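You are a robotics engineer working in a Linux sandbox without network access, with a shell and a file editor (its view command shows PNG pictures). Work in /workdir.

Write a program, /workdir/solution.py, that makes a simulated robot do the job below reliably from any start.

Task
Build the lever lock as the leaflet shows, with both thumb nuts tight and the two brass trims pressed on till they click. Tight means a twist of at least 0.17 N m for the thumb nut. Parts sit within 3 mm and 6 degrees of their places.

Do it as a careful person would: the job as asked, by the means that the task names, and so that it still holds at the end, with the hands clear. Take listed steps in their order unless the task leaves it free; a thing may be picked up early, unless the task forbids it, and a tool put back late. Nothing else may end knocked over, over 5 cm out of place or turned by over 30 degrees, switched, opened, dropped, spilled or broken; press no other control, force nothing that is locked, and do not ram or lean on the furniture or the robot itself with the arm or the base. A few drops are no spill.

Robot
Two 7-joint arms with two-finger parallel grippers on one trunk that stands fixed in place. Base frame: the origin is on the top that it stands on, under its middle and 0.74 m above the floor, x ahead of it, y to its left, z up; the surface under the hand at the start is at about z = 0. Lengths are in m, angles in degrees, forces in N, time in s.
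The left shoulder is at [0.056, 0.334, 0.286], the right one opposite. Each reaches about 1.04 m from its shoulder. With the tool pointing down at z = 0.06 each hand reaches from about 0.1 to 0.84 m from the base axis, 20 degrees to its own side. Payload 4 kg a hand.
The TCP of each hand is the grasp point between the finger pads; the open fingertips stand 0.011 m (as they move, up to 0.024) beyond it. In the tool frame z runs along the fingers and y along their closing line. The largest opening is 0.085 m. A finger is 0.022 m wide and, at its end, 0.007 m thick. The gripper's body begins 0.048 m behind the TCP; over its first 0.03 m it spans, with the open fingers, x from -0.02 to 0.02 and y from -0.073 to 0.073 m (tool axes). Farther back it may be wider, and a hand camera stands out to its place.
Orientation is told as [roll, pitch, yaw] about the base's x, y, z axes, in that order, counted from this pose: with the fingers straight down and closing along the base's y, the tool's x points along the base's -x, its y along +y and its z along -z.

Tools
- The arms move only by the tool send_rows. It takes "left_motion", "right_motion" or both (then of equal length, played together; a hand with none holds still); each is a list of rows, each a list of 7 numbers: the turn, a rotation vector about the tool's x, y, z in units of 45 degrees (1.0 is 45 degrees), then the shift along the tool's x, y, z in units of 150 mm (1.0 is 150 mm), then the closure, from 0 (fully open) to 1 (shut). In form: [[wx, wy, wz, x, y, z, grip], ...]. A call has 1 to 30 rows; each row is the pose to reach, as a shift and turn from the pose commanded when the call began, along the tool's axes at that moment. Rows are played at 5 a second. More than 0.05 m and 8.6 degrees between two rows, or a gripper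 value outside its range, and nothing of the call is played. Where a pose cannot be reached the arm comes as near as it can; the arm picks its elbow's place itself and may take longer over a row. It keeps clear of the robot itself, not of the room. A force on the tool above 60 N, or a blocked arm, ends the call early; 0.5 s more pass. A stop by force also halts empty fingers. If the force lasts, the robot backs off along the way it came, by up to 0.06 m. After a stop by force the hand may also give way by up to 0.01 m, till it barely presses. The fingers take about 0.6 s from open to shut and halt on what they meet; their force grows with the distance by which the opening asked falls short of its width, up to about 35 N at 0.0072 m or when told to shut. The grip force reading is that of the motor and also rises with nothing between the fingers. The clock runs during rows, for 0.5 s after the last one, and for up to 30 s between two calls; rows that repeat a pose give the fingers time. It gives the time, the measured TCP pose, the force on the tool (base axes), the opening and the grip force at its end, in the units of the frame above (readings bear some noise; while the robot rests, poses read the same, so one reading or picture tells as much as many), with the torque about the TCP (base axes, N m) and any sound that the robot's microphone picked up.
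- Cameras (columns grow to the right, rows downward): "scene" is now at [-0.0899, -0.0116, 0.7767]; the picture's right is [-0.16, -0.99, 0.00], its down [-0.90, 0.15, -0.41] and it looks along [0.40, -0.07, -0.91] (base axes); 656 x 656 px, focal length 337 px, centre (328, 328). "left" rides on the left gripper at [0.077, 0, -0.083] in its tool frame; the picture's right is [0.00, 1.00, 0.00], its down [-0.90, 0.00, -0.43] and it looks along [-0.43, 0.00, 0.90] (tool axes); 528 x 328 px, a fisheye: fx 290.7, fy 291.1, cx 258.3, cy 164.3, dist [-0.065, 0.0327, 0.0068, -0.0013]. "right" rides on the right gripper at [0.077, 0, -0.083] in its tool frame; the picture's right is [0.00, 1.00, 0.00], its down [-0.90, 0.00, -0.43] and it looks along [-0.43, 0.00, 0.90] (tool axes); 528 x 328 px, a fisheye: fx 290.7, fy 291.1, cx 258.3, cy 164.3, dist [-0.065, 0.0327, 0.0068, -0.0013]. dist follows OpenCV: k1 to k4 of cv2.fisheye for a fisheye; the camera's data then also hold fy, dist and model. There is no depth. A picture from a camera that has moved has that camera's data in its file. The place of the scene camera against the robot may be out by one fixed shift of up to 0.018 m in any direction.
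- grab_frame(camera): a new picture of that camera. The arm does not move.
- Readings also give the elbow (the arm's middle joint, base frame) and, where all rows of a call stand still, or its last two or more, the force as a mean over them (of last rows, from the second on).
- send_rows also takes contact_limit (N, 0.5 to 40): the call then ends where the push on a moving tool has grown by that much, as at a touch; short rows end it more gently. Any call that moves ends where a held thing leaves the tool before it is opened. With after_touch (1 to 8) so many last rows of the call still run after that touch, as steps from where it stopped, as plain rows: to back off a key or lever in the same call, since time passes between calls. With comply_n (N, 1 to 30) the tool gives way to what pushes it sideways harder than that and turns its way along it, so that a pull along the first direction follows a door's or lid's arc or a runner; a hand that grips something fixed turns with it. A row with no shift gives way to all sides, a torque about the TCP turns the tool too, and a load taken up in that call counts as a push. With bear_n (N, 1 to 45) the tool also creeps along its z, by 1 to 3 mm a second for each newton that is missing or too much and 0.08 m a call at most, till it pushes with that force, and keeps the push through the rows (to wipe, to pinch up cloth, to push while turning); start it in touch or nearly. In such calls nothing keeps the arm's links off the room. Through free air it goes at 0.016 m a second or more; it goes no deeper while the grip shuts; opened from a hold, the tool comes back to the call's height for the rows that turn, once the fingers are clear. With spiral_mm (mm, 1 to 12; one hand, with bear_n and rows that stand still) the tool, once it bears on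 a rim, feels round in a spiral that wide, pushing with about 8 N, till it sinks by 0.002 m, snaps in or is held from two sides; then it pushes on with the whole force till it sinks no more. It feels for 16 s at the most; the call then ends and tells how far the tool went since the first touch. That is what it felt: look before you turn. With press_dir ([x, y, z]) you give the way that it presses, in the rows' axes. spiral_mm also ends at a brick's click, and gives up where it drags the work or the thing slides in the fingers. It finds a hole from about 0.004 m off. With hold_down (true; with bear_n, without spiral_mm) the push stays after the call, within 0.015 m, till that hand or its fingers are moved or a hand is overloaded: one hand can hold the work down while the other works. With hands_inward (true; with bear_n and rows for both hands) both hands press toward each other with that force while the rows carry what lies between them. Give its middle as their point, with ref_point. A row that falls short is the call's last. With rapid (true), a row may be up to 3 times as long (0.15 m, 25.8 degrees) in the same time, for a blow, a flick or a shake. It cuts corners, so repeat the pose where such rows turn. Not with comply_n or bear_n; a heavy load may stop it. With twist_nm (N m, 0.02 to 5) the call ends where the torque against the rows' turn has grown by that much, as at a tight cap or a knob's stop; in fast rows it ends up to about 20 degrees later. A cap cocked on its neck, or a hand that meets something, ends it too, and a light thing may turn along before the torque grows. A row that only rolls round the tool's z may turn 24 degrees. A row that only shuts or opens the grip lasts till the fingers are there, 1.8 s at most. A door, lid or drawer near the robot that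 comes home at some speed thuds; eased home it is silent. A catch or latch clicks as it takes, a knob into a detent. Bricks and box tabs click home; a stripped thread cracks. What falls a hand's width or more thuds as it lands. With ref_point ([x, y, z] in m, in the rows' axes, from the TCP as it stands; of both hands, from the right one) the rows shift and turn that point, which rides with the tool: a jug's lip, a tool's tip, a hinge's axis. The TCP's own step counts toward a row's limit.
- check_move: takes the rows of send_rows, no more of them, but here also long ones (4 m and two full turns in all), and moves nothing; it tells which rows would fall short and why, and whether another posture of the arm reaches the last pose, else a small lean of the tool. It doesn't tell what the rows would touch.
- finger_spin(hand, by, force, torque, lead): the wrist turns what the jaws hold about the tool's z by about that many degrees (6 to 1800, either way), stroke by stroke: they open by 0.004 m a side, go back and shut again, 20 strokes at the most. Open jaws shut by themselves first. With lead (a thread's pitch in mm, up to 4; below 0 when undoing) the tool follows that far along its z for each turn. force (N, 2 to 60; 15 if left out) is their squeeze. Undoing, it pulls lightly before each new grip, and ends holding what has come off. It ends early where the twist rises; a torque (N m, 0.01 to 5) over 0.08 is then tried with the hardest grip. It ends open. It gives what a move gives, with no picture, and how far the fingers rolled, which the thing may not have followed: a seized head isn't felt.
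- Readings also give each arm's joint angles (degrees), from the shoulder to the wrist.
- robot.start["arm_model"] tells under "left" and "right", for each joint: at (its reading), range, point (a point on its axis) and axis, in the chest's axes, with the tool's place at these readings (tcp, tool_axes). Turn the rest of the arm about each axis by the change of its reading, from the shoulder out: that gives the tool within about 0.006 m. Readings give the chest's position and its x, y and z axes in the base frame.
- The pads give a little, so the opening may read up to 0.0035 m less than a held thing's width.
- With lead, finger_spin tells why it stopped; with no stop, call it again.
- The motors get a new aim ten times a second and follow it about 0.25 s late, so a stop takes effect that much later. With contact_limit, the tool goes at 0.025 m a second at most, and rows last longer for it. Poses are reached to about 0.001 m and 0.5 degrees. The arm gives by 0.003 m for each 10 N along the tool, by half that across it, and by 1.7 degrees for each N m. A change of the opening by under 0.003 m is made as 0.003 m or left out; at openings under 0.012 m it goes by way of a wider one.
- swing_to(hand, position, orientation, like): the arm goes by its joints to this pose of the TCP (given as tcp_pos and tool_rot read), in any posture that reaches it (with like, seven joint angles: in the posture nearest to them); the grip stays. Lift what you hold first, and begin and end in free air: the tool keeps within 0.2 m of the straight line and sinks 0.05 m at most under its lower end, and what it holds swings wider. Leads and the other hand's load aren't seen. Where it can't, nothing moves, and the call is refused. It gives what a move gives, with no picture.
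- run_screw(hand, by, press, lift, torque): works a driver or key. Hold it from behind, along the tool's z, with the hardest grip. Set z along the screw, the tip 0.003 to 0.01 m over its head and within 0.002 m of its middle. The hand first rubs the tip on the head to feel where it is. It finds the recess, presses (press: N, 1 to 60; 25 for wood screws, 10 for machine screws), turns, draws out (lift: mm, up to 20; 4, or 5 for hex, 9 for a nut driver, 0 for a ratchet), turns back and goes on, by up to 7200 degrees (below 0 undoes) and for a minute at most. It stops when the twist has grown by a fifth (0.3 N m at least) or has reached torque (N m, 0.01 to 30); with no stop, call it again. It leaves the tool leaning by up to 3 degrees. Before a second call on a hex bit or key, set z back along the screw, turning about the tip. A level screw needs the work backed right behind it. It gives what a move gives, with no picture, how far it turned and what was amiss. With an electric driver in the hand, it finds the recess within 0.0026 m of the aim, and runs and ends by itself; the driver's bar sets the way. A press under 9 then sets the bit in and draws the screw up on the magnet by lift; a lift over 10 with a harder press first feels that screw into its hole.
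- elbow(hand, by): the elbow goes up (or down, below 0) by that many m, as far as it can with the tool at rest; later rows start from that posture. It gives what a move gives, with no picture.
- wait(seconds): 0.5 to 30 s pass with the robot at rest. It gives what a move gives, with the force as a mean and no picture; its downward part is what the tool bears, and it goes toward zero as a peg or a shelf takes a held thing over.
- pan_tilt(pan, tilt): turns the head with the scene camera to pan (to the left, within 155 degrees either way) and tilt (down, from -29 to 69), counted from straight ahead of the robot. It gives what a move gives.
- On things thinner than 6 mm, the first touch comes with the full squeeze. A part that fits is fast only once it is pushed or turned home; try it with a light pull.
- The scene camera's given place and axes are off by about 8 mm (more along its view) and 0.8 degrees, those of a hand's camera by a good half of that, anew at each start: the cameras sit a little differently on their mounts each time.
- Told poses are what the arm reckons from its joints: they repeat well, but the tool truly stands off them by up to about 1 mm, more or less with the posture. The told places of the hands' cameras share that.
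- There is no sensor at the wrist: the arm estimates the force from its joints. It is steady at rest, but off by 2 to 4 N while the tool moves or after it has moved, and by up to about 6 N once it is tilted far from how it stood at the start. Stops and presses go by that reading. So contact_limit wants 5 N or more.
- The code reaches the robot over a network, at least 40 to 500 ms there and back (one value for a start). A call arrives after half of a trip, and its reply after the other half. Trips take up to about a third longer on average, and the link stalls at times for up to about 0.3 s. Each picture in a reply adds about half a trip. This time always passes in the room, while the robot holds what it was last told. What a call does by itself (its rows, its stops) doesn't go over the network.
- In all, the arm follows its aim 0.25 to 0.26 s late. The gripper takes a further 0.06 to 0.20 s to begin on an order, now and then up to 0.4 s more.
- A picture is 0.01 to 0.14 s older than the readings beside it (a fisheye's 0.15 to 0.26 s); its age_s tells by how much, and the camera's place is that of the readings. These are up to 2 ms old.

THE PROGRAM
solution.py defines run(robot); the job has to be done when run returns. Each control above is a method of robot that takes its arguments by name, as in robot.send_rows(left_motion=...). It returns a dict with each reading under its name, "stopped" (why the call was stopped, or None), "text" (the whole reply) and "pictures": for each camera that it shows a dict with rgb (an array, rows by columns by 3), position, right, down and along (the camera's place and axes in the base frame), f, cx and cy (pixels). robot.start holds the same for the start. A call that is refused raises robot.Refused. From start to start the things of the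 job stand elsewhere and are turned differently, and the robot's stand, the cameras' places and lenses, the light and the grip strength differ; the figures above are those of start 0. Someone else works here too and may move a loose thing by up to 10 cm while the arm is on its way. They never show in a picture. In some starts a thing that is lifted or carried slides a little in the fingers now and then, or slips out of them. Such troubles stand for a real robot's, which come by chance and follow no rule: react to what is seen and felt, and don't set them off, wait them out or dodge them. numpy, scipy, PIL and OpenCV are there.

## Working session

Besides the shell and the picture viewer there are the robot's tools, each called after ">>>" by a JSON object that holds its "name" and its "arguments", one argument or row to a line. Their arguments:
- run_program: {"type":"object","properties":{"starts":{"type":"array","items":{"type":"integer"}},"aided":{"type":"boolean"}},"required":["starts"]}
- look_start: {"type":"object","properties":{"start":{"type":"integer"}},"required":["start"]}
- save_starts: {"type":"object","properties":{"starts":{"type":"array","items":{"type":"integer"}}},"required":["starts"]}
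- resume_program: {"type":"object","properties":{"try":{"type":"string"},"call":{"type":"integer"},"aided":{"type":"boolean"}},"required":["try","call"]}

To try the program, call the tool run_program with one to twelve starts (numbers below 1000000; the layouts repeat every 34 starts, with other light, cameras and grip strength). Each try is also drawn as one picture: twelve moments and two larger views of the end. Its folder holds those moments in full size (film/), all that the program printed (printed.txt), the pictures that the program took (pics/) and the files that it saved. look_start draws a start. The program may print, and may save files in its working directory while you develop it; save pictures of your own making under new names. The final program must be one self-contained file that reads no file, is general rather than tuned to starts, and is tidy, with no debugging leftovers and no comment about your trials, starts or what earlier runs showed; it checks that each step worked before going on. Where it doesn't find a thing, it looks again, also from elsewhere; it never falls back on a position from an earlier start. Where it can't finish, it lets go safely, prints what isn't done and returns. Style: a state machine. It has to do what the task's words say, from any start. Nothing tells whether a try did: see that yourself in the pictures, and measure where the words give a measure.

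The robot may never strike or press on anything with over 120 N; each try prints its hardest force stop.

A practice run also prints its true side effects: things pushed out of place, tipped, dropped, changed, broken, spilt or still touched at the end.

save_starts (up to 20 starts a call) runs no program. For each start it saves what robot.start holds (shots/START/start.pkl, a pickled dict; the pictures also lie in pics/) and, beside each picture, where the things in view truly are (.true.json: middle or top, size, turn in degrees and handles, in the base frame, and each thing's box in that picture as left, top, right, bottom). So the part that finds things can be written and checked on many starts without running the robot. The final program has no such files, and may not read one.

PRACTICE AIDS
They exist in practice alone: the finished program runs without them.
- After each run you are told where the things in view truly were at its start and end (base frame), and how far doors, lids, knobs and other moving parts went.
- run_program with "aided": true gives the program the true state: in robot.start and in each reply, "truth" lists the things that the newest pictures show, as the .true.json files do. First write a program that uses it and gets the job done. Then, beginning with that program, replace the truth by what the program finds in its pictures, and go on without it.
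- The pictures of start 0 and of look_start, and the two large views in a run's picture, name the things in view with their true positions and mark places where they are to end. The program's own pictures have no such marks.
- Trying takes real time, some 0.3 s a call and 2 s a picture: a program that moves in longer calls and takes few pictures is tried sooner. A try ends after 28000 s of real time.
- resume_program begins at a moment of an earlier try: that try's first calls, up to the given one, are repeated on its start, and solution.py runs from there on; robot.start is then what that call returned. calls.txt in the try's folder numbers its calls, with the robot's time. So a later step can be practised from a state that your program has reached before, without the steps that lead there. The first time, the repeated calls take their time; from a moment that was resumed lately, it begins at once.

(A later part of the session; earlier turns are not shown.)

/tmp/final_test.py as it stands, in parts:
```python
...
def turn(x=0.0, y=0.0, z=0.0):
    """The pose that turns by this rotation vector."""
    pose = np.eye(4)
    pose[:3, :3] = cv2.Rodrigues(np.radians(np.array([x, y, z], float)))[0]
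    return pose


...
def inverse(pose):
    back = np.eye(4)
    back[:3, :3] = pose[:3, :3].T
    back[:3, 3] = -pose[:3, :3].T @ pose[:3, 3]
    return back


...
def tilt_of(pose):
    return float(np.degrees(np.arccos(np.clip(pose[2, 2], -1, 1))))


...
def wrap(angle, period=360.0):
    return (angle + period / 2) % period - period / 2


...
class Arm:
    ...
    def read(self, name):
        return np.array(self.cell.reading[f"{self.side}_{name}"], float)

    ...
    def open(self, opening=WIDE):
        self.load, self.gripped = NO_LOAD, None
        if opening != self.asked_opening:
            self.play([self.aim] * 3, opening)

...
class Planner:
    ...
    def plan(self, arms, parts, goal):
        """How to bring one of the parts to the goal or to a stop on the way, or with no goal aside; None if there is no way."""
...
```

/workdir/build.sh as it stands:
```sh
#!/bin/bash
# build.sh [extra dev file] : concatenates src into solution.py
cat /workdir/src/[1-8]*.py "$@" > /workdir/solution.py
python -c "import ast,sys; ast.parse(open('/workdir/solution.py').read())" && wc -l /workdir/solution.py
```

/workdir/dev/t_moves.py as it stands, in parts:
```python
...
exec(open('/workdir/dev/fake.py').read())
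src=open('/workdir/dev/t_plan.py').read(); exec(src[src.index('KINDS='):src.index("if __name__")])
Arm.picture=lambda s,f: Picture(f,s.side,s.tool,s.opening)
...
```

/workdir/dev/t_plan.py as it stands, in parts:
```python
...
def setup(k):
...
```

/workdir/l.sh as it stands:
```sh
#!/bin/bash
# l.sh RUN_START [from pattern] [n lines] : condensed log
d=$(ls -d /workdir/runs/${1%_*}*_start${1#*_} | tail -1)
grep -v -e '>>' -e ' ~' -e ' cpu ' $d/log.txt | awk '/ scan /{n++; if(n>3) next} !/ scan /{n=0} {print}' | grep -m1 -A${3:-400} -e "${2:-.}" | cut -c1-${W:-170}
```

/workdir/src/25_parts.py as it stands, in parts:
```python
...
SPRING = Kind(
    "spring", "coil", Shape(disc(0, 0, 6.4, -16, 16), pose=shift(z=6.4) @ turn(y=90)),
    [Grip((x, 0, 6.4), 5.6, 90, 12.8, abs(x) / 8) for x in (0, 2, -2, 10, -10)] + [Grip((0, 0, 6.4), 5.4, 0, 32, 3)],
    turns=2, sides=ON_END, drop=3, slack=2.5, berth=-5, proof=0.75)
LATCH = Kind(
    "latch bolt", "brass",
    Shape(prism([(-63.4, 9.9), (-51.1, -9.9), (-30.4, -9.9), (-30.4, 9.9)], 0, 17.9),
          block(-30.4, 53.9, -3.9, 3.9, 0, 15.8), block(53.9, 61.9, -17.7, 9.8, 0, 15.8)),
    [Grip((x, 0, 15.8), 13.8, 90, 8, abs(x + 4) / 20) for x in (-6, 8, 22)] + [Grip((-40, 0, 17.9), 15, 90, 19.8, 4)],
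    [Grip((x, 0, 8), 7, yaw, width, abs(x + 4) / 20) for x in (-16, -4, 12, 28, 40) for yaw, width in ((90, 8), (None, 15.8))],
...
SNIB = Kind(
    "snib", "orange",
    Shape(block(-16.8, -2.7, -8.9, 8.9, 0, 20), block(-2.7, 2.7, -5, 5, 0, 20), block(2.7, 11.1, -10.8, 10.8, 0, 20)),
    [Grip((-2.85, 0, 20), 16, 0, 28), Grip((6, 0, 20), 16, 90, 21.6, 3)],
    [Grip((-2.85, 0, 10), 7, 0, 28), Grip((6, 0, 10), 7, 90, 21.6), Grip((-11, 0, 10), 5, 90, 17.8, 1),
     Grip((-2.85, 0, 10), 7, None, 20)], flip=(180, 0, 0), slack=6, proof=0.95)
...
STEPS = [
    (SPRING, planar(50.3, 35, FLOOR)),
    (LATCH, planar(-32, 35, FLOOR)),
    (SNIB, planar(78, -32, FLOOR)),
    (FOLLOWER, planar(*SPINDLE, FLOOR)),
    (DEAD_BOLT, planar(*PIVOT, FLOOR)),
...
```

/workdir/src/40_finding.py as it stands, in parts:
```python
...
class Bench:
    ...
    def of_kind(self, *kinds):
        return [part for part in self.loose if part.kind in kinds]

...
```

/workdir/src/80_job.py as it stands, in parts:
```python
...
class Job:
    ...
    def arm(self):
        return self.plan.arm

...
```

```bash
cd /workdir && cat > dev/t_fplan.py <<'EOF'
__name__='x'
exec(open('/workdir/dev/t_plan.py').read())
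for k in range('ab'.index(sys.argv[1]),34,2):
    c,b=setup(k); P=Planner(b); b.fitted=STEPS[:3]; K,G=STEPS[3]
    b.loose=[p for p in b.loose if p.kind not in (SPRING,LATCH,SNIB)]
    p=b.of_kind(K)[0]; pose0=p.pose; out=[]
    for yaw in 0,120,240:
        p.pose=pose0@turn(z=yaw); txt=''
        for _ in range(3):
            pl=P.plan(c.arms,[p],b.case@G)
            if pl is None: txt+='NONE'; break
            y=pl.held; y=inverse(y)[:3,1]
            txt+='%s%.1f/%.0f/y%.0f/o%.1f'%(pl.arm.side[0],pl.cost,180-tilt_of(pl.put.tool),wrap(np.degrees(np.arctan2(y[1],y[0])),180),pl.put.opening-pl.width)
            if pl.final: break
            txt+='>'; p.pose=pl.put.pose
        out.append(txt)
    print(k,*out,flush=True)
EOF
(OMP_NUM_THREADS=1 python dev/t_fplan.py a > /tmp/a.txt 2>&1 &  OMP_NUM_THREADS=1 python dev/t_fplan.py b > /tmp/b.txt 2>&1; wait); cat /tmp/a.txt /tmp/b.txt
```

```text
0 r1.4/0/y0/o4.5 r1.4/0/y0/o4.5 r1.1/5/y45/o10.0
2 l0.6/0/y45/o10.0>r2.2/0/y0/o10.0 l3.5/15/y0/o6.0 l3.5/15/y0/o6.0
4 r1.3/5/y0/o6.0 l1.0/0/y45/o10.0 r1.2/5/y45/o10.0
6 r6.2/0/y45/o4.5 r6.1/5/y45/o10.0 r6.1/0/y0/o4.5
8 l1.8/5/y0/o6.0 l1.8/5/y45/o10.0 l1.6/5/y45/o10.0
10 l1.8/0/y45/o10.0 l2.1/0/y0/o4.5 l2.1/0/y45/o4.5
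12 l1.8/0/y0/o4.5 l1.6/0/y45/o4.5 l1.5/0/y45/o4.5
14 l1.7/5/y45/o10.0 l1.8/5/y0/o6.0 l1.8/5/y45/o10.0
16 l3.5/15/y0/o6.0 l3.4/15/y0/o6.0 l3.8/15/y0/o6.0
18 l1.0/0/y0/o10.0 l1.1/0/y45/o10.0 l1.2/0/y45/o10.0
20 r1.1/0/y0/o4.5 l0.8/0/y45/o10.0 l1.1/0/y45/o4.5
22 l3.5/15/y0/o6.0 l3.7/15/y0/o6.0 l3.4/15/y0/o6.0
24 l1.1/0/y45/o10.0 l0.8/0/y45/o4.5 r1.0/0/y45/o4.5
26 l1.8/5/y0/o6.0 l2.5/5/y45/o10.0 l1.6/5/y45/o10.0
28 r1.1/0/y45/o4.5 l1.0/0/y45/o4.5 l0.9/0/y45/o10.0
30 r2.7/5/y0/o6.0 r2.9/5/y45/o10.0 r2.6/5/y45/o10.0
32 r1.2/5/y45/o10.0 l0.9/0/y45/o4.5 r1.0/0/y45/o4.5
1 l1.1/0/y45/o4.5 r1.1/0/y45/o4.5 r0.8/0/y45/o10.0
3 l1.7/5/y45/o10.0 l1.7/5/y45/o10.0 l2.1/5/y0/o6.0
5 l1.8/5/y45/o10.0 l1.7/5/y0/o6.0 l1.9/5/y45/o10.0
7 l1.8/5/y45/o10.0 l1.6/5/y45/o10.0 l1.9/5/y45/o10.0
9 l1.2/0/y0/o4.5 r1.0/0/y0/o4.5 l0.9/0/y45/o4.5
11 l1.3/0/y45/o4.5 r1.1/5/y45/o10.0 r1.1/0/y45/o4.5
13 r2.1/0/y0/o4.5 r1.9/0/y45/o4.5 r2.2/0/y45/o4.5
15 l9.7/36/y45/o10.0 l6.7/36/y45/o10.0>l1.1/0/y45/o10.0 l7.1/36/y0/o10.0>l1.2/0/y45/o4.5
17 l2.1/5/y0/o6.0 l1.7/5/y45/o10.0 l1.7/5/y45/o10.0
19 l6.1/36/y45/o10.0>l2.0/5/y0/o6.0 l11.4/36/y45/o10.0 r10.0/10/y45/o10.0
21 l1.7/5/y45/o10.0 l2.1/5/y0/o6.0 l1.7/5/y45/o10.0
23 l1.8/0/y45/o4.5 l2.1/0/y45/o4.5 l2.1/0/y45/o4.5
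25 r1.0/0/y45/o10.0 r0.9/0/y45/o4.5 l1.1/0/y0/o4.5
27 l1.8/0/y45/o4.5 l1.9/0/y45/o4.5 l1.7/0/y0/o4.5
29 l1.8/5/y45/o10.0 l1.6/5/y45/o10.0 l1.8/5/y45/o10.0
31 l3.6/15/y0/o6.0 l3.6/15/y0/o6.0 l3.4/15/y0/o6.0
33 r1.2/0/y45/o10.0 r1.3/5/y45/o10.0 r1.2/0/y0/o4.5
```

```bash
cd /workdir && grep -n '>> \(inspect\|release\) 3' runs/035_start454/log.txt; sed -n 134,142p runs/035_start454/calls.txt | cut -c1-150; echo 'def STOP(job,name): return bool(job.bench) and len(job.bench.fitted)>3' > dev/r_stop.py; ./build.sh dev/r_dev.py dev/r_stop.py; python -c "import ast;ast.parse(open('/workdir/solution.py').read())"
```

```text
82:134 266s >> release 3
83:139 273s >> inspect 3
134 265.5 s send_rows
135 266.4 s send_rows
136 268.3 s send_rows
137 269.9 s send_rows
138 271.1 s send_rows
139 272.8 s send_rows
140 273.4 s grab_frame
141 275.3 s send_rows
142 278.5 s swing_to
2988 /workdir/solution.py
```

>>> {"name": "resume_program", "arguments": {
  "try": "035_start454",
  "call": 139
}}

```text
start 454: the program ran to its end; ended at 442 s after 84 calls; force stops 0; side effects: none; picture: runs/036_start454/film.png
truly, at the start (base frame, m): latch bolt middle [0.142, 0.069, 0.009], turned -87.0 degrees; latch spring middle [0.693, 0.225, 0.007], turned -147.0 degrees; latch follower middle [0.041, -0.114, 0.011], turned 103.0 degrees; snib slide middle [0.206, -0.094, 0.01], turned -116.0 degrees; dead bolt middle [0.279, -0.087, 0.012], turned 73.0 degrees; red lever plate middle [0.383, 0.177, 0.018], turned 10.0 degrees; blue lever plate middle [0.485, 0.138, 0.018], turned 10.0 degrees; yellow lever plate middle [0.29, 0.161, 0.018], turned 10.0 degrees; green lever plate middle [0.3, 0.106, 0.018], turned 10.0 degrees; purple lever plate middle [0.392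, 0.122, 0.018], turned 10.0 degrees; key barrel middle [0.295, -0.205, 0.011], turned 133.0 degrees; spacer sleeve middle [0.733, 0.04, 0.013], turned -13.0 degrees; spacer sleeve middle [0.372, -0.1, 0.013], turned -154.0 degrees; clear lock plate middle [0.632, -0.105, 0.009], turned 99.0 degrees; spindle knob middle [0.75, 0.194, 0.034], turned -155.0 degrees; lever key middle [0.598, 0.163, 0.044], turned -1.0 degrees
truly, at the end (base frame, m): latch bolt middle [0.378, 0.024, 0.031], turned 0.0 degrees; latch spring middle [0.46, 0.028, 0.029], turned 180.0 degrees; latch follower middle [0.435, -0.005, 0.033], turned 0.0 degrees; snib slide middle [0.485, -0.039, 0.032], turned 0.0 degrees; dead bolt middle [0.279, -0.087, 0.012], turned 73.0 degrees; red lever plate middle [0.383, 0.177, 0.018], turned 10.0 degrees; blue lever plate middle [0.485, 0.138, 0.018], turned 10.0 degrees; yellow lever plate middle [0.29, 0.161, 0.018], turned 10.0 degrees; green lever plate middle [0.3, 0.106, 0.018], turned 10.0 degrees; purple lever plate middle [0.392, 0.122, 0.018], turned 10.0 degrees; key barrel middle [0.295, -0.205, 0.011], turned 133.0 degrees; spacer sleeve middle [0.733, 0.04, 0.013], turned -13.0 degrees; spacer sleeve middle [0.372, -0.1, 0.013], turned -154.0 degrees; clear lock plate middle [0.632, -0.105, 0.009], turned 99.0 degrees; spindle knob middle [0.75, 0.194, 0.034], turned -155.0 degrees; lever key middle [0.598, 0.163, 0.044], turned -1.0 degrees
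follower: the fingers did not close on it
```

```bash
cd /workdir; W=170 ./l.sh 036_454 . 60
```

```text
0 0s key 0.5169_0.6326_272.8
139 0s resumed /workdir/runs/035_start454/st/0.5172_0.6328_272.8.pkl
140 0s sits 0.87 [0.38 -1.10 -0.02] [0.07 0.11 -0.11]
148 285s sits 0.73 [-0.34 0.57 0.01] [-0.04 0.14 -0.34]
148 285s sits 0.92 [1.15 -0.77 -0.12] [-0.02 0.05 2.24]
148 285s identify [0.44 0.67]
148 285s examined 0.67 [437.86 -5.67 36.70] [2.11 -0.05 3.20] 90.67 [3.83 91.01]
148 285s plan follower right 26.61 False 10.81 0.00 2.05 0.00 21.80 92.00
153 313s close look 0.49 [0.16 -0.68 0.36] [-0.38 -0.09 -0.00] 2
156 320s down [0.11 -0.09 -0.05] 26.30 26.90
157 322s closed 0.00 21.80
158 323s TROUBLE grasp the fingers did not close on it
168 339s sits 0.66 [0.89 -0.62 0.07] [0.06 0.10 0.69]
168 339s sits 0.44 [-0.05 -0.00 0.01] [0.09 -0.05 1.06]
168 339s identify [0.45 0.61 0.40 0.40]
168 339s examined 0.61 [438.40 -5.45 39.76] [0.21 0.83 3.06] 22.88 [6.81 33.60]
168 339s plan follower left 1.18 False 8.67 20.00 1.06 1.71 21.80 0.00
173 362s close look 0.68 [0.03 0.03 0.01] [-0.19 0.08 0.50] 2
176 369s down [0.02 0.13 -0.18] 31.80 32.00
177 371s closed 20.70 21.80 [0.00 0.70 0.20]
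187 386s insert [0.50 -0.45 0.90] [2.00 1.60 2.20]
199 403s identify [0.77 0.83]
199 403s examined 0.83 [430.23 -167.60 11.24] [0.16 -0.57 0.24] 0.00 [163.59 0.69]
199 403s plan follower left 0.83 True 0.00 0.00 0.02 0.81 21.80 0.00
203 412s close look 0.81 [0.01 -0.10 0.00] [-0.00 -0.00 -0.60] 2
206 419s down [0.60 0.36 -0.60] 31.80 31.60
207 420s closed 20.70 21.80 [0.80 -0.30 -2.50]
215 429s held [0.68 0.42 0.29 0.46]
215 429s align 0.62 [-0.48 0.00 0.53] held [-0.62 -0.07 -0.23] [0.04 -0.03 -0.29]
217 434s insert [0.16 -0.10 -0.06] [0.70 0.70 3.60]
223 442s sits 1.14 [-0.21 0.13 0.09] [0.31 0.14 -0.56]
```

```bash
cd /workdir && rm -rf src_v11 && cp -r src src_v11 && ./build.sh dev/r_dev.py && python dev/final.py /tmp/clean.py && wc -l /tmp/clean.py
```

```text
2987 /workdir/solution.py
undefined: set()
unused: []
unread attrs: []
2852 lines; longest 145 over 130: 13 over 120: 81
2852 /tmp/clean.py
```

>>> {"name": "run_program", "arguments": {
  "starts": [510,512,513,514,515,520,523,524,526,528]
}}

```text
start 510: the program ran to its end; ended at 1716 s after 762 calls; force stops 0; side effects: none; picture: runs/037_start510/film.png
truly, at the start (base frame, m): latch bolt middle [0.24, 0.137, 0.009], turned 92.0 degrees; latch spring middle [0.387, -0.128, 0.007], turned -140.0 degrees; latch follower middle [0.075, 0.079, 0.011], turned 70.0 degrees; snib slide middle [0.507, 0.227, 0.01], turned -31.0 degrees; dead bolt middle [0.188, 0.255, 0.012], turned 172.0 degrees; red lever plate middle [0.481, -0.111, 0.018], turned -90.0 degrees; blue lever plate middle [0.425, -0.205, 0.018], turned -90.0 degrees; yellow lever plate middle [0.481, -0.017, 0.018], turned -90.0 degrees; green lever plate middle [0.425, -0.017, 0.018], turned -90.0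 degrees; purple lever plate middle [0.425, -0.111, 0.018], turned -90.0 degrees; key barrel middle [0.16, -0.083, 0.011], turned 5.0 degrees; spacer sleeve middle [0.316, -0.475, 0.013], turned 48.0 degrees; spacer sleeve middle [0.217, -0.212, 0.013], turned 175.0 degrees; clear lock plate middle [0.224, -0.339, 0.009], turned 146.0 degrees; spindle knob middle [0.507, -0.376, 0.012], turned 145.0 degrees; lever key middle [0.452, -0.298, 0.044], turned -94.0 degrees
truly, at the end (base frame, m): latch bolt middle [0.324, -0.077, 0.031], turned -90.0 degrees; latch spring middle [0.328, -0.16, 0.029], turned 90.0 degrees; latch follower middle [0.295, -0.135, 0.033], turned -89.0 degrees; snib slide middle [0.261, -0.185, 0.032], turned -90.0 degrees; dead bolt middle [0.285, -0.064, 0.034], turned -90.0 degrees; red lever plate middle [0.285, -0.083, 0.028], turned -90.0 degrees; blue lever plate middle [0.285, -0.083, 0.032], turned -90.0 degrees; yellow lever plate middle [0.285, -0.083, 0.036], turned -90.0 degrees; green lever plate middle [0.285, -0.083, 0.04], turned -90.0 degrees; purple lever plate middle [0.285, -0.083, 0.044], turned -90.0 degrees; key barrel middle [0.26, -0.088, 0.033], turned -90.0 degrees; spacer sleeve middle [0.253, -0.054, 0.035], turned 132.0 degrees; spacer sleeve middle [0.305, -0.17, 0.035], turned 178.0 degrees; clear lock plate middle [0.294, -0.11, 0.056], turned -90.0 degrees; spindle knob middle [0.285, -0.139, 0.059], turned 90.0 degrees; lever key middle [0.258, -0.088, 0.058], turned -90.0 degrees
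The lock is built.

start 512: the program ran to its end; ended at 1410 s after 725 calls; force stops 0; side effects: none; picture: runs/037_start512/film.png
truly, at the start (base frame, m): latch bolt middle [0.336, 0.681, 0.009], turned -82.0 degrees; latch spring middle [0.311, -0.039, 0.007], turned -52.0 degrees; latch follower middle [0.147, 0.608, 0.011], turned 153.0 degrees; snib slide middle [0.306, 0.585, 0.01], turned -100.0 degrees; dead bolt middle [0.244, 0.516, 0.012], turned -32.0 degrees; red lever plate middle [0.417, 0.334, 0.018], turned -89.0 degrees; blue lever plate middle [0.362, 0.239, 0.018], turned -89.0 degrees; yellow lever plate middle [0.415, 0.428, 0.018], turned -89.0 degrees; green lever plate middle [0.359, 0.427, 0.018], turned -89.0 degrees; purple lever plate middle [0.361, 0.333, 0.018], turned -89.0 degrees; key barrel middle [0.411, 0.689, 0.011], turned -50.0 degrees; spacer sleeve middle [0.2, 0.176, 0.013], turned -156.0 degrees; spacer sleeve middle [0.26, 0.237, 0.013], turned 113.0 degrees; clear lock plate middle [0.084, 0.167, 0.009], turned 1.0 degrees; spindle knob middle [0.503, 0.092, 0.034], turned -1.0 degrees; lever key middle [0.408, 0.144, 0.044], turned -84.0 degrees
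truly, at the end (base frame, m): latch bolt middle [0.274, 0.372, 0.031], turned -90.0 degrees; latch spring middle [0.278, 0.29, 0.029], turned -90.0 degrees; latch follower middle [0.245, 0.314, 0.033], turned -90.0 degrees; snib slide middle [0.211, 0.264, 0.032], turned -90.0 degrees; dead bolt middle [0.236, 0.385, 0.034], turned -90.0 degrees; red lever plate middle [0.235, 0.367, 0.028], turned -90.0 degrees; blue lever plate middle [0.235, 0.367, 0.032], turned -90.0 degrees; yellow lever plate middle [0.235, 0.367, 0.036], turned -90.0 degrees; green lever plate middle [0.235, 0.367, 0.04], turned -90.0 degrees; purple lever plate middle [0.236, 0.367, 0.044], turned -90.0 degrees; key barrel middle [0.21, 0.361, 0.033], turned -91.0 degrees; spacer sleeve middle [0.203, 0.396, 0.035], turned -71.0 degrees; spacer sleeve middle [0.255, 0.28, 0.035], turned 113.0 degrees; clear lock plate middle [0.244, 0.34, 0.056], turned -90.0 degrees; spindle knob middle [0.235, 0.311, 0.059], turned 0.0 degrees; lever key middle [0.21, 0.362, 0.058], turned -90.0 degrees
latch bolt: it slipped out of the left hand
The lock is built.

start 513: the program ran to its end; ended at 1475 s after 689 calls; force stops 0; side effects: none; picture: runs/037_start513/film.png
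truly, at the start (base frame, m): latch bolt middle [0.378, 0.769, 0.009], turned -12.0 degrees; latch spring middle [0.159, 0.392, 0.007], turned 168.0 degrees; latch follower middle [0.27, 0.686, 0.011], turned -130.0 degrees; snib slide middle [0.337, 0.631, 0.01], turned 43.0 degrees; dead bolt middle [0.057, 0.623, 0.012], turned -147.0 degrees; red lever plate middle [0.477, 0.372, 0.018], turned -97.0 degrees; blue lever plate middle [0.411, 0.285, 0.018], turned -97.0 degrees; yellow lever plate middle [0.488, 0.465, 0.018], turned -97.0 degrees; green lever plate middle [0.432, 0.472, 0.018], turned -97.0 degrees; purple lever plate middle [0.421, 0.378, 0.018], turned -97.0 degrees; key barrel middle [0.208, 0.538, 0.011], turned 68.0 degrees; spacer sleeve middle [0.319, 0.284, 0.013], turned -97.0 degrees; spacer sleeve middle [0.488, 0.157, 0.013], turned -5.0 degrees; clear lock plate middle [0.197, 0.105, 0.009], turned 1.0 degrees; spindle knob middle [0.597, 0.08, 0.034], turned 129.0 degrees; lever key middle [0.423, 0.183, 0.044], turned -86.0 degrees
truly, at the end (base frame, m): latch bolt middle [0.324, 0.422, 0.031], turned -90.0 degrees; latch spring middle [0.328, 0.339, 0.029], turned -90.0 degrees; latch follower middle [0.295, 0.364, 0.033], turned -91.0 degrees; snib slide middle [0.261, 0.314, 0.032], turned -90.0 degrees; dead bolt middle [0.286, 0.436, 0.034], turned -90.0 degrees; blue lever plate middle [0.286, 0.417, 0.032], turned -90.0 degrees; yellow lever plate middle [0.286, 0.417, 0.036], turned -90.0 degrees; green lever plate middle [0.285, 0.417, 0.04], turned -91.0 degrees; purple lever plate middle [0.286, 0.417, 0.044], turned -91.0 degrees; key barrel middle [0.26, 0.411, 0.033], turned -89.0 degrees; spacer sleeve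 middle [0.306, 0.33, 0.035], turned -90.0 degrees; spacer sleeve middle [0.253, 0.446, 0.035], turned -14.0 degrees; clear lock plate middle [0.293, 0.389, 0.056], turned -90.0 degrees; spindle knob middle [0.285, 0.361, 0.059], turned 180.0 degrees; lever key middle [0.258, 0.411, 0.058], turned -90.0 degrees; thumb nut middle [0.305, 0.33, 0.058], turned 94.0 degrees
The lock is built.

start 514: the program ran to its end; ended at 1504 s after 708 calls; force stops 0; side effects: none; picture: runs/037_start514/film.png
truly, at the start (base frame, m): latch bolt middle [0.293, -0.191, 0.009], turned 6.0 degrees; latch spring middle [0.304, 0.064, 0.007], turned -159.0 degrees; latch follower middle [0.542, 0.034, 0.011], turned -46.0 degrees; snib slide middle [0.251, 0.049, 0.01], turned -152.0 degrees; dead bolt middle [0.055, 0.189, 0.012], turned 97.0 degrees; red lever plate middle [0.4, 0.184, 0.018], turned 0.0 degrees; blue lever plate middle [0.494, 0.127, 0.018], turned 0.0 degrees; yellow lever plate middle [0.306, 0.184, 0.018], turned 0.0 degrees; green lever plate middle [0.306, 0.128, 0.018], turned 0.0 degrees; purple lever plate middle [0.4, 0.128, 0.018], turned 0.0 degrees; key barrel middle [0.216, -0.048, 0.011], turned -64.0 degrees; spacer sleeve middle [0.694, 0.001, 0.013], turned 20.0 degrees; spacer sleeve middle [0.564, -0.04, 0.013], turned -8.0 degrees; clear lock plate middle [0.613, -0.169, 0.009], turned -135.0 degrees; spindle knob middle [0.693, 0.28, 0.034], turned -45.0 degrees; lever key middle [0.63, 0.165, 0.044], turned -1.0 degrees
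truly, at the end (base frame, m): latch bolt middle [0.378, 0.024, 0.031], turned 0.0 degrees; latch spring middle [0.46, 0.028, 0.029], turned -180.0 degrees; latch follower middle [0.436, -0.005, 0.033], turned 0.0 degrees; snib slide middle [0.485, -0.039, 0.032], turned 0.0 degrees; dead bolt middle [0.365, -0.015, 0.034], turned 0.0 degrees; green lever plate middle [0.383, -0.015, 0.04], turned 0.0 degrees; purple lever plate middle [0.383, -0.015, 0.044], turned 0.0 degrees; key barrel middle [0.389, -0.041, 0.033], turned 0.0 degrees; spacer sleeve middle [0.47, 0.005, 0.035], turned 50.0 degrees; clear lock plate middle [0.41, -0.007, 0.056], turned 0.0 degrees; spindle knob middle [0.438, -0.015, 0.059], turned -90.0 degrees; lever key middle [0.389, -0.042, 0.058], turned 0.0 degrees; thumb nut middle [0.354, -0.047, 0.058], turned 19.0 degrees; thumb nut middle [0.47, 0.005, 0.058], turned -6.0 degrees; knob rose middle [0.438, -0.015, 0.055], turned -136.0 degrees; keyhole shield middle [0.388, -0.045, 0.055], turned -2.0 degrees
yellow lever: it slipped out of the right hand
The lock is built.

start 515: the program ran to its end; ended at 1644 s after 766 calls; force stops 0; side effects: none; picture: runs/037_start515/film.png
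truly, at the start (base frame, m): latch bolt middle [0.539, 0.604, 0.009], turned 125.0 degrees; latch spring middle [0.473, 0.142, 0.007], turned -109.0 degrees; latch follower middle [0.288, 0.597, 0.011], turned -147.0 degrees; snib slide middle [0.346, 0.432, 0.01], turned 130.0 degrees; dead bolt middle [0.42, 0.53, 0.012], turned 92.0 degrees; red lever plate middle [0.479, 0.316, 0.018], turned -97.0 degrees; blue lever plate middle [0.411, 0.23, 0.018], turned -97.0 degrees; yellow lever plate middle [0.491, 0.409, 0.018], turned -97.0 degrees; green lever plate middle [0.435, 0.416, 0.018], turned -97.0 degrees; purple lever plate middle [0.423, 0.323, 0.018], turned -97.0 degrees; key barrel middle [0.322, 0.706, 0.011], turned -94.0 degrees; spacer sleeve middle [0.385, -0.067, 0.013], turned 64.0 degrees; spacer sleeve middle [0.265, 0.16, 0.013], turned -153.0 degrees; clear lock plate middle [0.219, -0.005, 0.009], turned 36.0 degrees; spindle knob middle [0.433, 0.001, 0.042], turned -36.0 degrees; lever key middle [0.484, 0.074, 0.044], turned -94.0 degrees
truly, at the end (base frame, m): latch bolt middle [0.324, 0.322, 0.031], turned -90.0 degrees; latch spring middle [0.328, 0.24, 0.029], turned -90.0 degrees; latch follower middle [0.294, 0.265, 0.033], turned -90.0 degrees; snib slide middle [0.261, 0.214, 0.032], turned -90.0 degrees; dead bolt middle [0.285, 0.335, 0.034], turned -91.0 degrees; green lever plate middle [0.285, 0.317, 0.04], turned -90.0 degrees; purple lever plate middle [0.286, 0.318, 0.044], turned -93.0 degrees; key barrel middle [0.259, 0.311, 0.033], turned -90.0 degrees; spacer sleeve middle [0.253, 0.346, 0.035], turned 130.0 degrees; spacer sleeve middle [0.305, 0.229, 0.035], turned -139.0 degrees; clear lock plate middle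 [0.293, 0.289, 0.056], turned -90.0 degrees; spindle knob middle [0.284, 0.262, 0.059], turned 0.0 degrees; lever key middle [0.26, 0.311, 0.058], turned -90.0 degrees; thumb nut middle [0.253, 0.346, 0.058], turned 44.0 degrees; thumb nut middle [0.305, 0.23, 0.058], turned 10.0 degrees; knob rose middle [0.285, 0.261, 0.055], turned 91.0 degrees
thumb nut: the fingers did not close on it
The lock is built.

start 520: the program ran to its end; ended at 1668 s after 759 calls; force stops 0; side effects: none; picture: runs/037_start520/film.png
truly, at the start (base frame, m): latch bolt middle [0.228, -0.154, 0.009], turned 92.0 degrees; latch spring middle [0.52, -0.061, 0.007], turned -142.0 degrees; latch follower middle [0.082, -0.141, 0.011], turned -42.0 degrees; snib slide middle [0.145, 0.266, 0.01], turned 141.0 degrees; dead bolt middle [0.181, -0.027, 0.012], turned 92.0 degrees; red lever plate middle [0.403, 0.182, 0.018], turned 1.0 degrees; blue lever plate middle [0.498, 0.127, 0.018], turned 1.0 degrees; yellow lever plate middle [0.309, 0.181, 0.018], turned 1.0 degrees; green lever plate middle [0.31, 0.125, 0.018], turned 1.0 degrees; purple lever plate middle [0.404, 0.126, 0.018], turned 1.0 degrees; key barrel middle [0.255, 0.052, 0.011], turned 153.0 degrees; spacer sleeve middle [0.579, 0.15, 0.013], turned -9.0 degrees; spacer sleeve middle [0.549, -0.158, 0.013], turned -10.0 degrees; clear lock plate middle [0.647, 0.002, 0.009], turned -6.0 degrees; spindle knob middle [0.726, 0.128, 0.042], turned 91.0 degrees; lever key middle [0.642, 0.176, 0.044], turned 2.0 degrees
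truly, at the end (base frame, m): latch bolt middle [0.378, 0.023, 0.031], turned 0.0 degrees; latch spring middle [0.457, 0.027, 0.031], turned -178.0 degrees; latch follower middle [0.435, -0.005, 0.033], turned 0.0 degrees; snib slide middle [0.485, -0.039, 0.032], turned 0.0 degrees; dead bolt middle [0.365, -0.015, 0.034], turned 0.0 degrees; green lever plate middle [0.383, -0.016, 0.04], turned 0.0 degrees; purple lever plate middle [0.382, -0.015, 0.044], turned 0.0 degrees; key barrel middle [0.388, -0.041, 0.033], turned -1.0 degrees; spacer sleeve middle [0.47, 0.005, 0.035], turned -5.0 degrees; clear lock plate middle [0.41, -0.007, 0.056], turned 0.0 degrees; spindle knob middle [0.438, -0.014, 0.059], turned 90.0 degrees; lever key middle [0.389, -0.042, 0.058], turned -1.0 degrees; thumb nut middle [0.47, 0.005, 0.058], turned 154.0 degrees; thumb nut middle [0.354, -0.047, 0.058], turned -175.0 degrees; knob rose middle [0.438, -0.015, 0.055], turned -60.0 degrees; keyhole shield middle [0.388, -0.045, 0.055], turned -2.0 degrees
snib: the right arm was stopped on its way
snib: the right arm was stopped on its way
follower: it slipped out of the left hand
The lock is built.

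start 523: the program ran to its end; ended at 1835 s after 768 calls; force stops 0; side effects: none; picture: runs/037_start523/film.png
truly, at the start (base frame, m): latch bolt middle [0.209, 0.486, 0.009], turned 153.0 degrees; latch spring middle [0.38, -0.025, 0.007], turned 22.0 degrees; latch follower middle [0.237, 0.301, 0.011], turned 171.0 degrees; snib slide middle [0.081, 0.237, 0.01], turned 114.0 degrees; dead bolt middle [0.349, 0.314, 0.012], turned -4.0 degrees; red lever plate middle [0.382, 0.129, 0.018], turned -90.0 degrees; blue lever plate middle [0.327, 0.035, 0.018], turned -90.0 degrees; yellow lever plate middle [0.382, 0.223, 0.018], turned -90.0 degrees; green lever plate middle [0.326, 0.223, 0.018], turned -90.0 degrees; purple lever plate middle [0.326, 0.129, 0.018], turned -90.0 degrees; key barrel middle [0.263, 0.363, 0.011], turned -67.0 degrees; spacer sleeve middle [0.021, 0.083, 0.013], turned -117.0 degrees; spacer sleeve middle [0.384, -0.092, 0.021], turned -43.0 degrees; clear lock plate middle [0.154, -0.175, 0.009], turned -90.0 degrees; spindle knob middle [0.476, -0.17, 0.034], turned -29.0 degrees; lever key middle [0.364, -0.121, 0.044], turned -90.0 degrees
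truly, at the end (base frame, m): latch bolt middle [0.224, 0.123, 0.031], turned -91.0 degrees; latch spring middle [0.228, 0.04, 0.029], turned -90.0 degrees; latch follower middle [0.195, 0.065, 0.033], turned -89.0 degrees; snib slide middle [0.162, 0.015, 0.032], turned -91.0 degrees; dead bolt middle [0.185, 0.136, 0.034], turned -90.0 degrees; red lever plate middle [0.185, 0.118, 0.028], turned -90.0 degrees; blue lever plate middle [0.185, 0.118, 0.032], turned -90.0 degrees; yellow lever plate middle [0.185, 0.117, 0.036], turned -90.0 degrees; green lever plate middle [0.185, 0.117, 0.04], turned -90.0 degrees; purple lever plate middle [0.185, 0.117, 0.044], turned -90.0 degrees; key barrel middle [0.16, 0.111, 0.033], turned -90.0 degrees; spacer sleeve middle [0.205, 0.029, 0.035], turned -140.0 degrees; spacer sleeve middle [0.153, 0.146, 0.035], turned -10.0 degrees; clear lock plate middle [0.194, 0.091, 0.056], turned -90.0 degrees; spindle knob middle [0.186, 0.062, 0.059], turned 0.0 degrees; lever key middle [0.159, 0.112, 0.058], turned -89.0 degrees
key: it slipped out of the right hand
The lock is built.

start 524: the program ran to its end; ended at 1647 s after 784 calls; force stops 0; side effects: none; picture: runs/037_start524/film.png
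truly, at the start (base frame, m): latch bolt middle [0.588, 0.573, 0.009], turned 140.0 degrees; latch spring middle [0.486, 0.227, 0.015], turned 40.0 degrees; latch follower middle [0.261, 0.709, 0.011], turned -55.0 degrees; snib slide middle [0.189, 0.405, 0.01], turned -126.0 degrees; dead bolt middle [0.32, 0.544, 0.012], turned 90.0 degrees; red lever plate middle [0.488, 0.292, 0.018], turned -94.0 degrees; blue lever plate middle [0.425, 0.203, 0.018], turned -94.0 degrees; yellow lever plate middle [0.494, 0.386, 0.018], turned -94.0 degrees; green lever plate middle [0.438, 0.39, 0.018], turned -94.0 degrees; purple lever plate middle [0.432, 0.296, 0.018], turned -94.0 degrees; key barrel middle [0.177, 0.515, 0.011], turned 162.0 degrees; spacer sleeve middle [0.425, -0.014, 0.021], turned 26.0 degrees; spacer sleeve middle [0.398, 0.083, 0.007], turned -13.0 degrees; clear lock plate middle [0.178, 0.063, 0.009], turned -150.0 degrees; spindle knob middle [0.544, -0.015, 0.034], turned -32.0 degrees; lever key middle [0.423, 0.027, 0.044], turned -103.0 degrees
truly, at the end (base frame, m): latch bolt middle [0.324, 0.322, 0.031], turned -90.0 degrees; latch spring middle [0.328, 0.239, 0.029], turned 90.0 degrees; latch follower middle [0.295, 0.265, 0.033], turned -90.0 degrees; snib slide middle [0.261, 0.215, 0.032], turned -91.0 degrees; dead bolt middle [0.286, 0.335, 0.034], turned -90.0 degrees; blue lever plate middle [0.285, 0.317, 0.032], turned -90.0 degrees; yellow lever plate middle [0.286, 0.317, 0.036], turned -90.0 degrees; green lever plate middle [0.285, 0.318, 0.04], turned -90.0 degrees; purple lever plate middle [0.286, 0.318, 0.044], turned -90.0 degrees; key barrel middle [0.259, 0.312, 0.033], turned -91.0 degrees; spacer sleeve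 middle [0.254, 0.346, 0.035], turned 46.0 degrees; spacer sleeve middle [0.305, 0.23, 0.035], turned 8.0 degrees; clear lock plate middle [0.294, 0.29, 0.056], turned -90.0 degrees; spindle knob middle [0.285, 0.262, 0.059], turned 0.0 degrees; lever key middle [0.259, 0.312, 0.058], turned -89.0 degrees; thumb nut middle [0.253, 0.346, 0.058], turned 90.0 degrees
The lock is built.

start 526: the program ran to its end; ended at 1717 s after 794 calls; force stops 0; side effects: none; picture: runs/037_start526/film.png
truly, at the start (base frame, m): latch bolt middle [0.027, 0.609, 0.009], turned -77.0 degrees; latch spring middle [0.277, 0.238, 0.007], turned -156.0 degrees; latch follower middle [0.235, 0.605, 0.011], turned -137.0 degrees; snib slide middle [0.157, 0.506, 0.01], turned -143.0 degrees; dead bolt middle [0.327, 0.562, 0.012], turned 9.0 degrees; red lever plate middle [0.425, 0.343, 0.018], turned -88.0 degrees; blue lever plate middle [0.373, 0.247, 0.018], turned -88.0 degrees; yellow lever plate middle [0.421, 0.437, 0.018], turned -88.0 degrees; green lever plate middle [0.365, 0.435, 0.018], turned -88.0 degrees; purple lever plate middle [0.369, 0.341, 0.018], turned -88.0 degrees; key barrel middle [0.294, 0.452, 0.011], turned -18.0 degrees; spacer sleeve middle [0.115, 0.246, 0.013], turned 104.0 degrees; spacer sleeve middle [0.363, 0.177, 0.013], turned 100.0 degrees; clear lock plate middle [0.233, 0.101, 0.009], turned -67.0 degrees; spindle knob middle [0.432, -0.01, 0.034], turned -164.0 degrees; lever key middle [0.421, 0.135, 0.044], turned -90.0 degrees
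truly, at the end (base frame, m): latch bolt middle [0.274, 0.373, 0.031], turned -90.0 degrees; latch spring middle [0.278, 0.29, 0.029], turned -90.0 degrees; latch follower middle [0.244, 0.315, 0.033], turned -89.0 degrees; snib slide middle [0.212, 0.265, 0.032], turned -90.0 degrees; dead bolt middle [0.236, 0.385, 0.034], turned -90.0 degrees; red lever plate middle [0.236, 0.367, 0.028], turned -90.0 degrees; blue lever plate middle [0.236, 0.368, 0.032], turned -90.0 degrees; yellow lever plate middle [0.235, 0.367, 0.036], turned -89.0 degrees; green lever plate middle [0.235, 0.368, 0.04], turned -90.0 degrees; purple lever plate middle [0.235, 0.368, 0.044], turned -90.0 degrees; key barrel middle [0.21, 0.362, 0.033], turned -91.0 degrees; spacer sleeve middle [0.255, 0.279, 0.035], turned 79.0 degrees; spacer sleeve middle [0.203, 0.396, 0.035], turned 117.0 degrees; clear lock plate middle [0.243, 0.339, 0.056], turned -90.0 degrees; spindle knob middle [0.235, 0.312, 0.059], turned 180.0 degrees; lever key middle [0.21, 0.361, 0.058], turned -91.0 degrees
snib: the fingers did not close on it
snib: the fingers met something beside it
The lock is built.

start 528: the program ran to its end; ended at 1504 s after 765 calls; force stops 0; side effects: none; picture: runs/037_start528/film.png
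truly, at the start (base frame, m): latch bolt middle [0.239, 0.304, 0.009], turned 36.0 degrees; latch spring middle [0.508, -0.19, 0.007], turned 87.0 degrees; latch follower middle [0.411, 0.294, 0.011], turned -124.0 degrees; snib slide middle [0.062, 0.206, 0.01], turned -145.0 degrees; dead bolt middle [0.157, 0.093, 0.012], turned 8.0 degrees; red lever plate middle [0.478, -0.114, 0.018], turned -94.0 degrees; blue lever plate middle [0.415, -0.203, 0.018], turned -94.0 degrees; yellow lever plate middle [0.485, -0.02, 0.018], turned -94.0 degrees; green lever plate middle [0.429, -0.016, 0.018], turned -94.0 degrees; purple lever plate middle [0.422, -0.11, 0.018], turned -94.0 degrees; key barrel middle [0.462, 0.184, 0.011], turned -71.0 degrees; spacer sleeve middle [0.142, -0.347, 0.013], turned -45.0 degrees; spacer sleeve middle [0.434, -0.36, 0.021], turned 83.0 degrees; clear lock plate middle [0.294, -0.344, 0.009], turned -91.0 degrees; spindle knob middle [0.547, -0.427, 0.034], turned 27.0 degrees; lever key middle [0.47, -0.327, 0.044], turned -95.0 degrees
truly, at the end (base frame, m): latch bolt middle [0.324, -0.078, 0.031], turned -90.0 degrees; latch spring middle [0.328, -0.161, 0.029], turned 90.0 degrees; latch follower middle [0.295, -0.135, 0.033], turned -90.0 degrees; snib slide middle [0.261, -0.185, 0.032], turned -89.0 degrees; dead bolt middle [0.285, -0.064, 0.034], turned -90.0 degrees; red lever plate middle [0.285, -0.083, 0.028], turned -91.0 degrees; blue lever plate middle [0.285, -0.083, 0.032], turned -90.0 degrees; yellow lever plate middle [0.285, -0.082, 0.036], turned -90.0 degrees; green lever plate middle [0.285, -0.083, 0.04], turned -90.0 degrees; purple lever plate middle [0.285, -0.083, 0.044], turned -90.0 degrees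; key barrel middle [0.259, -0.088, 0.033], turned -90.0 degrees; spacer sleeve middle [0.305, -0.17, 0.035], turned 49.0 degrees; spacer sleeve middle [0.253, -0.054, 0.035], turned 139.0 degrees; clear lock plate middle [0.293, -0.11, 0.056], turned -90.0 degrees; spindle knob middle [0.285, -0.137, 0.059], turned 90.0 degrees; lever key middle [0.259, -0.088, 0.058], turned -89.0 degrees
The lock is built.
```

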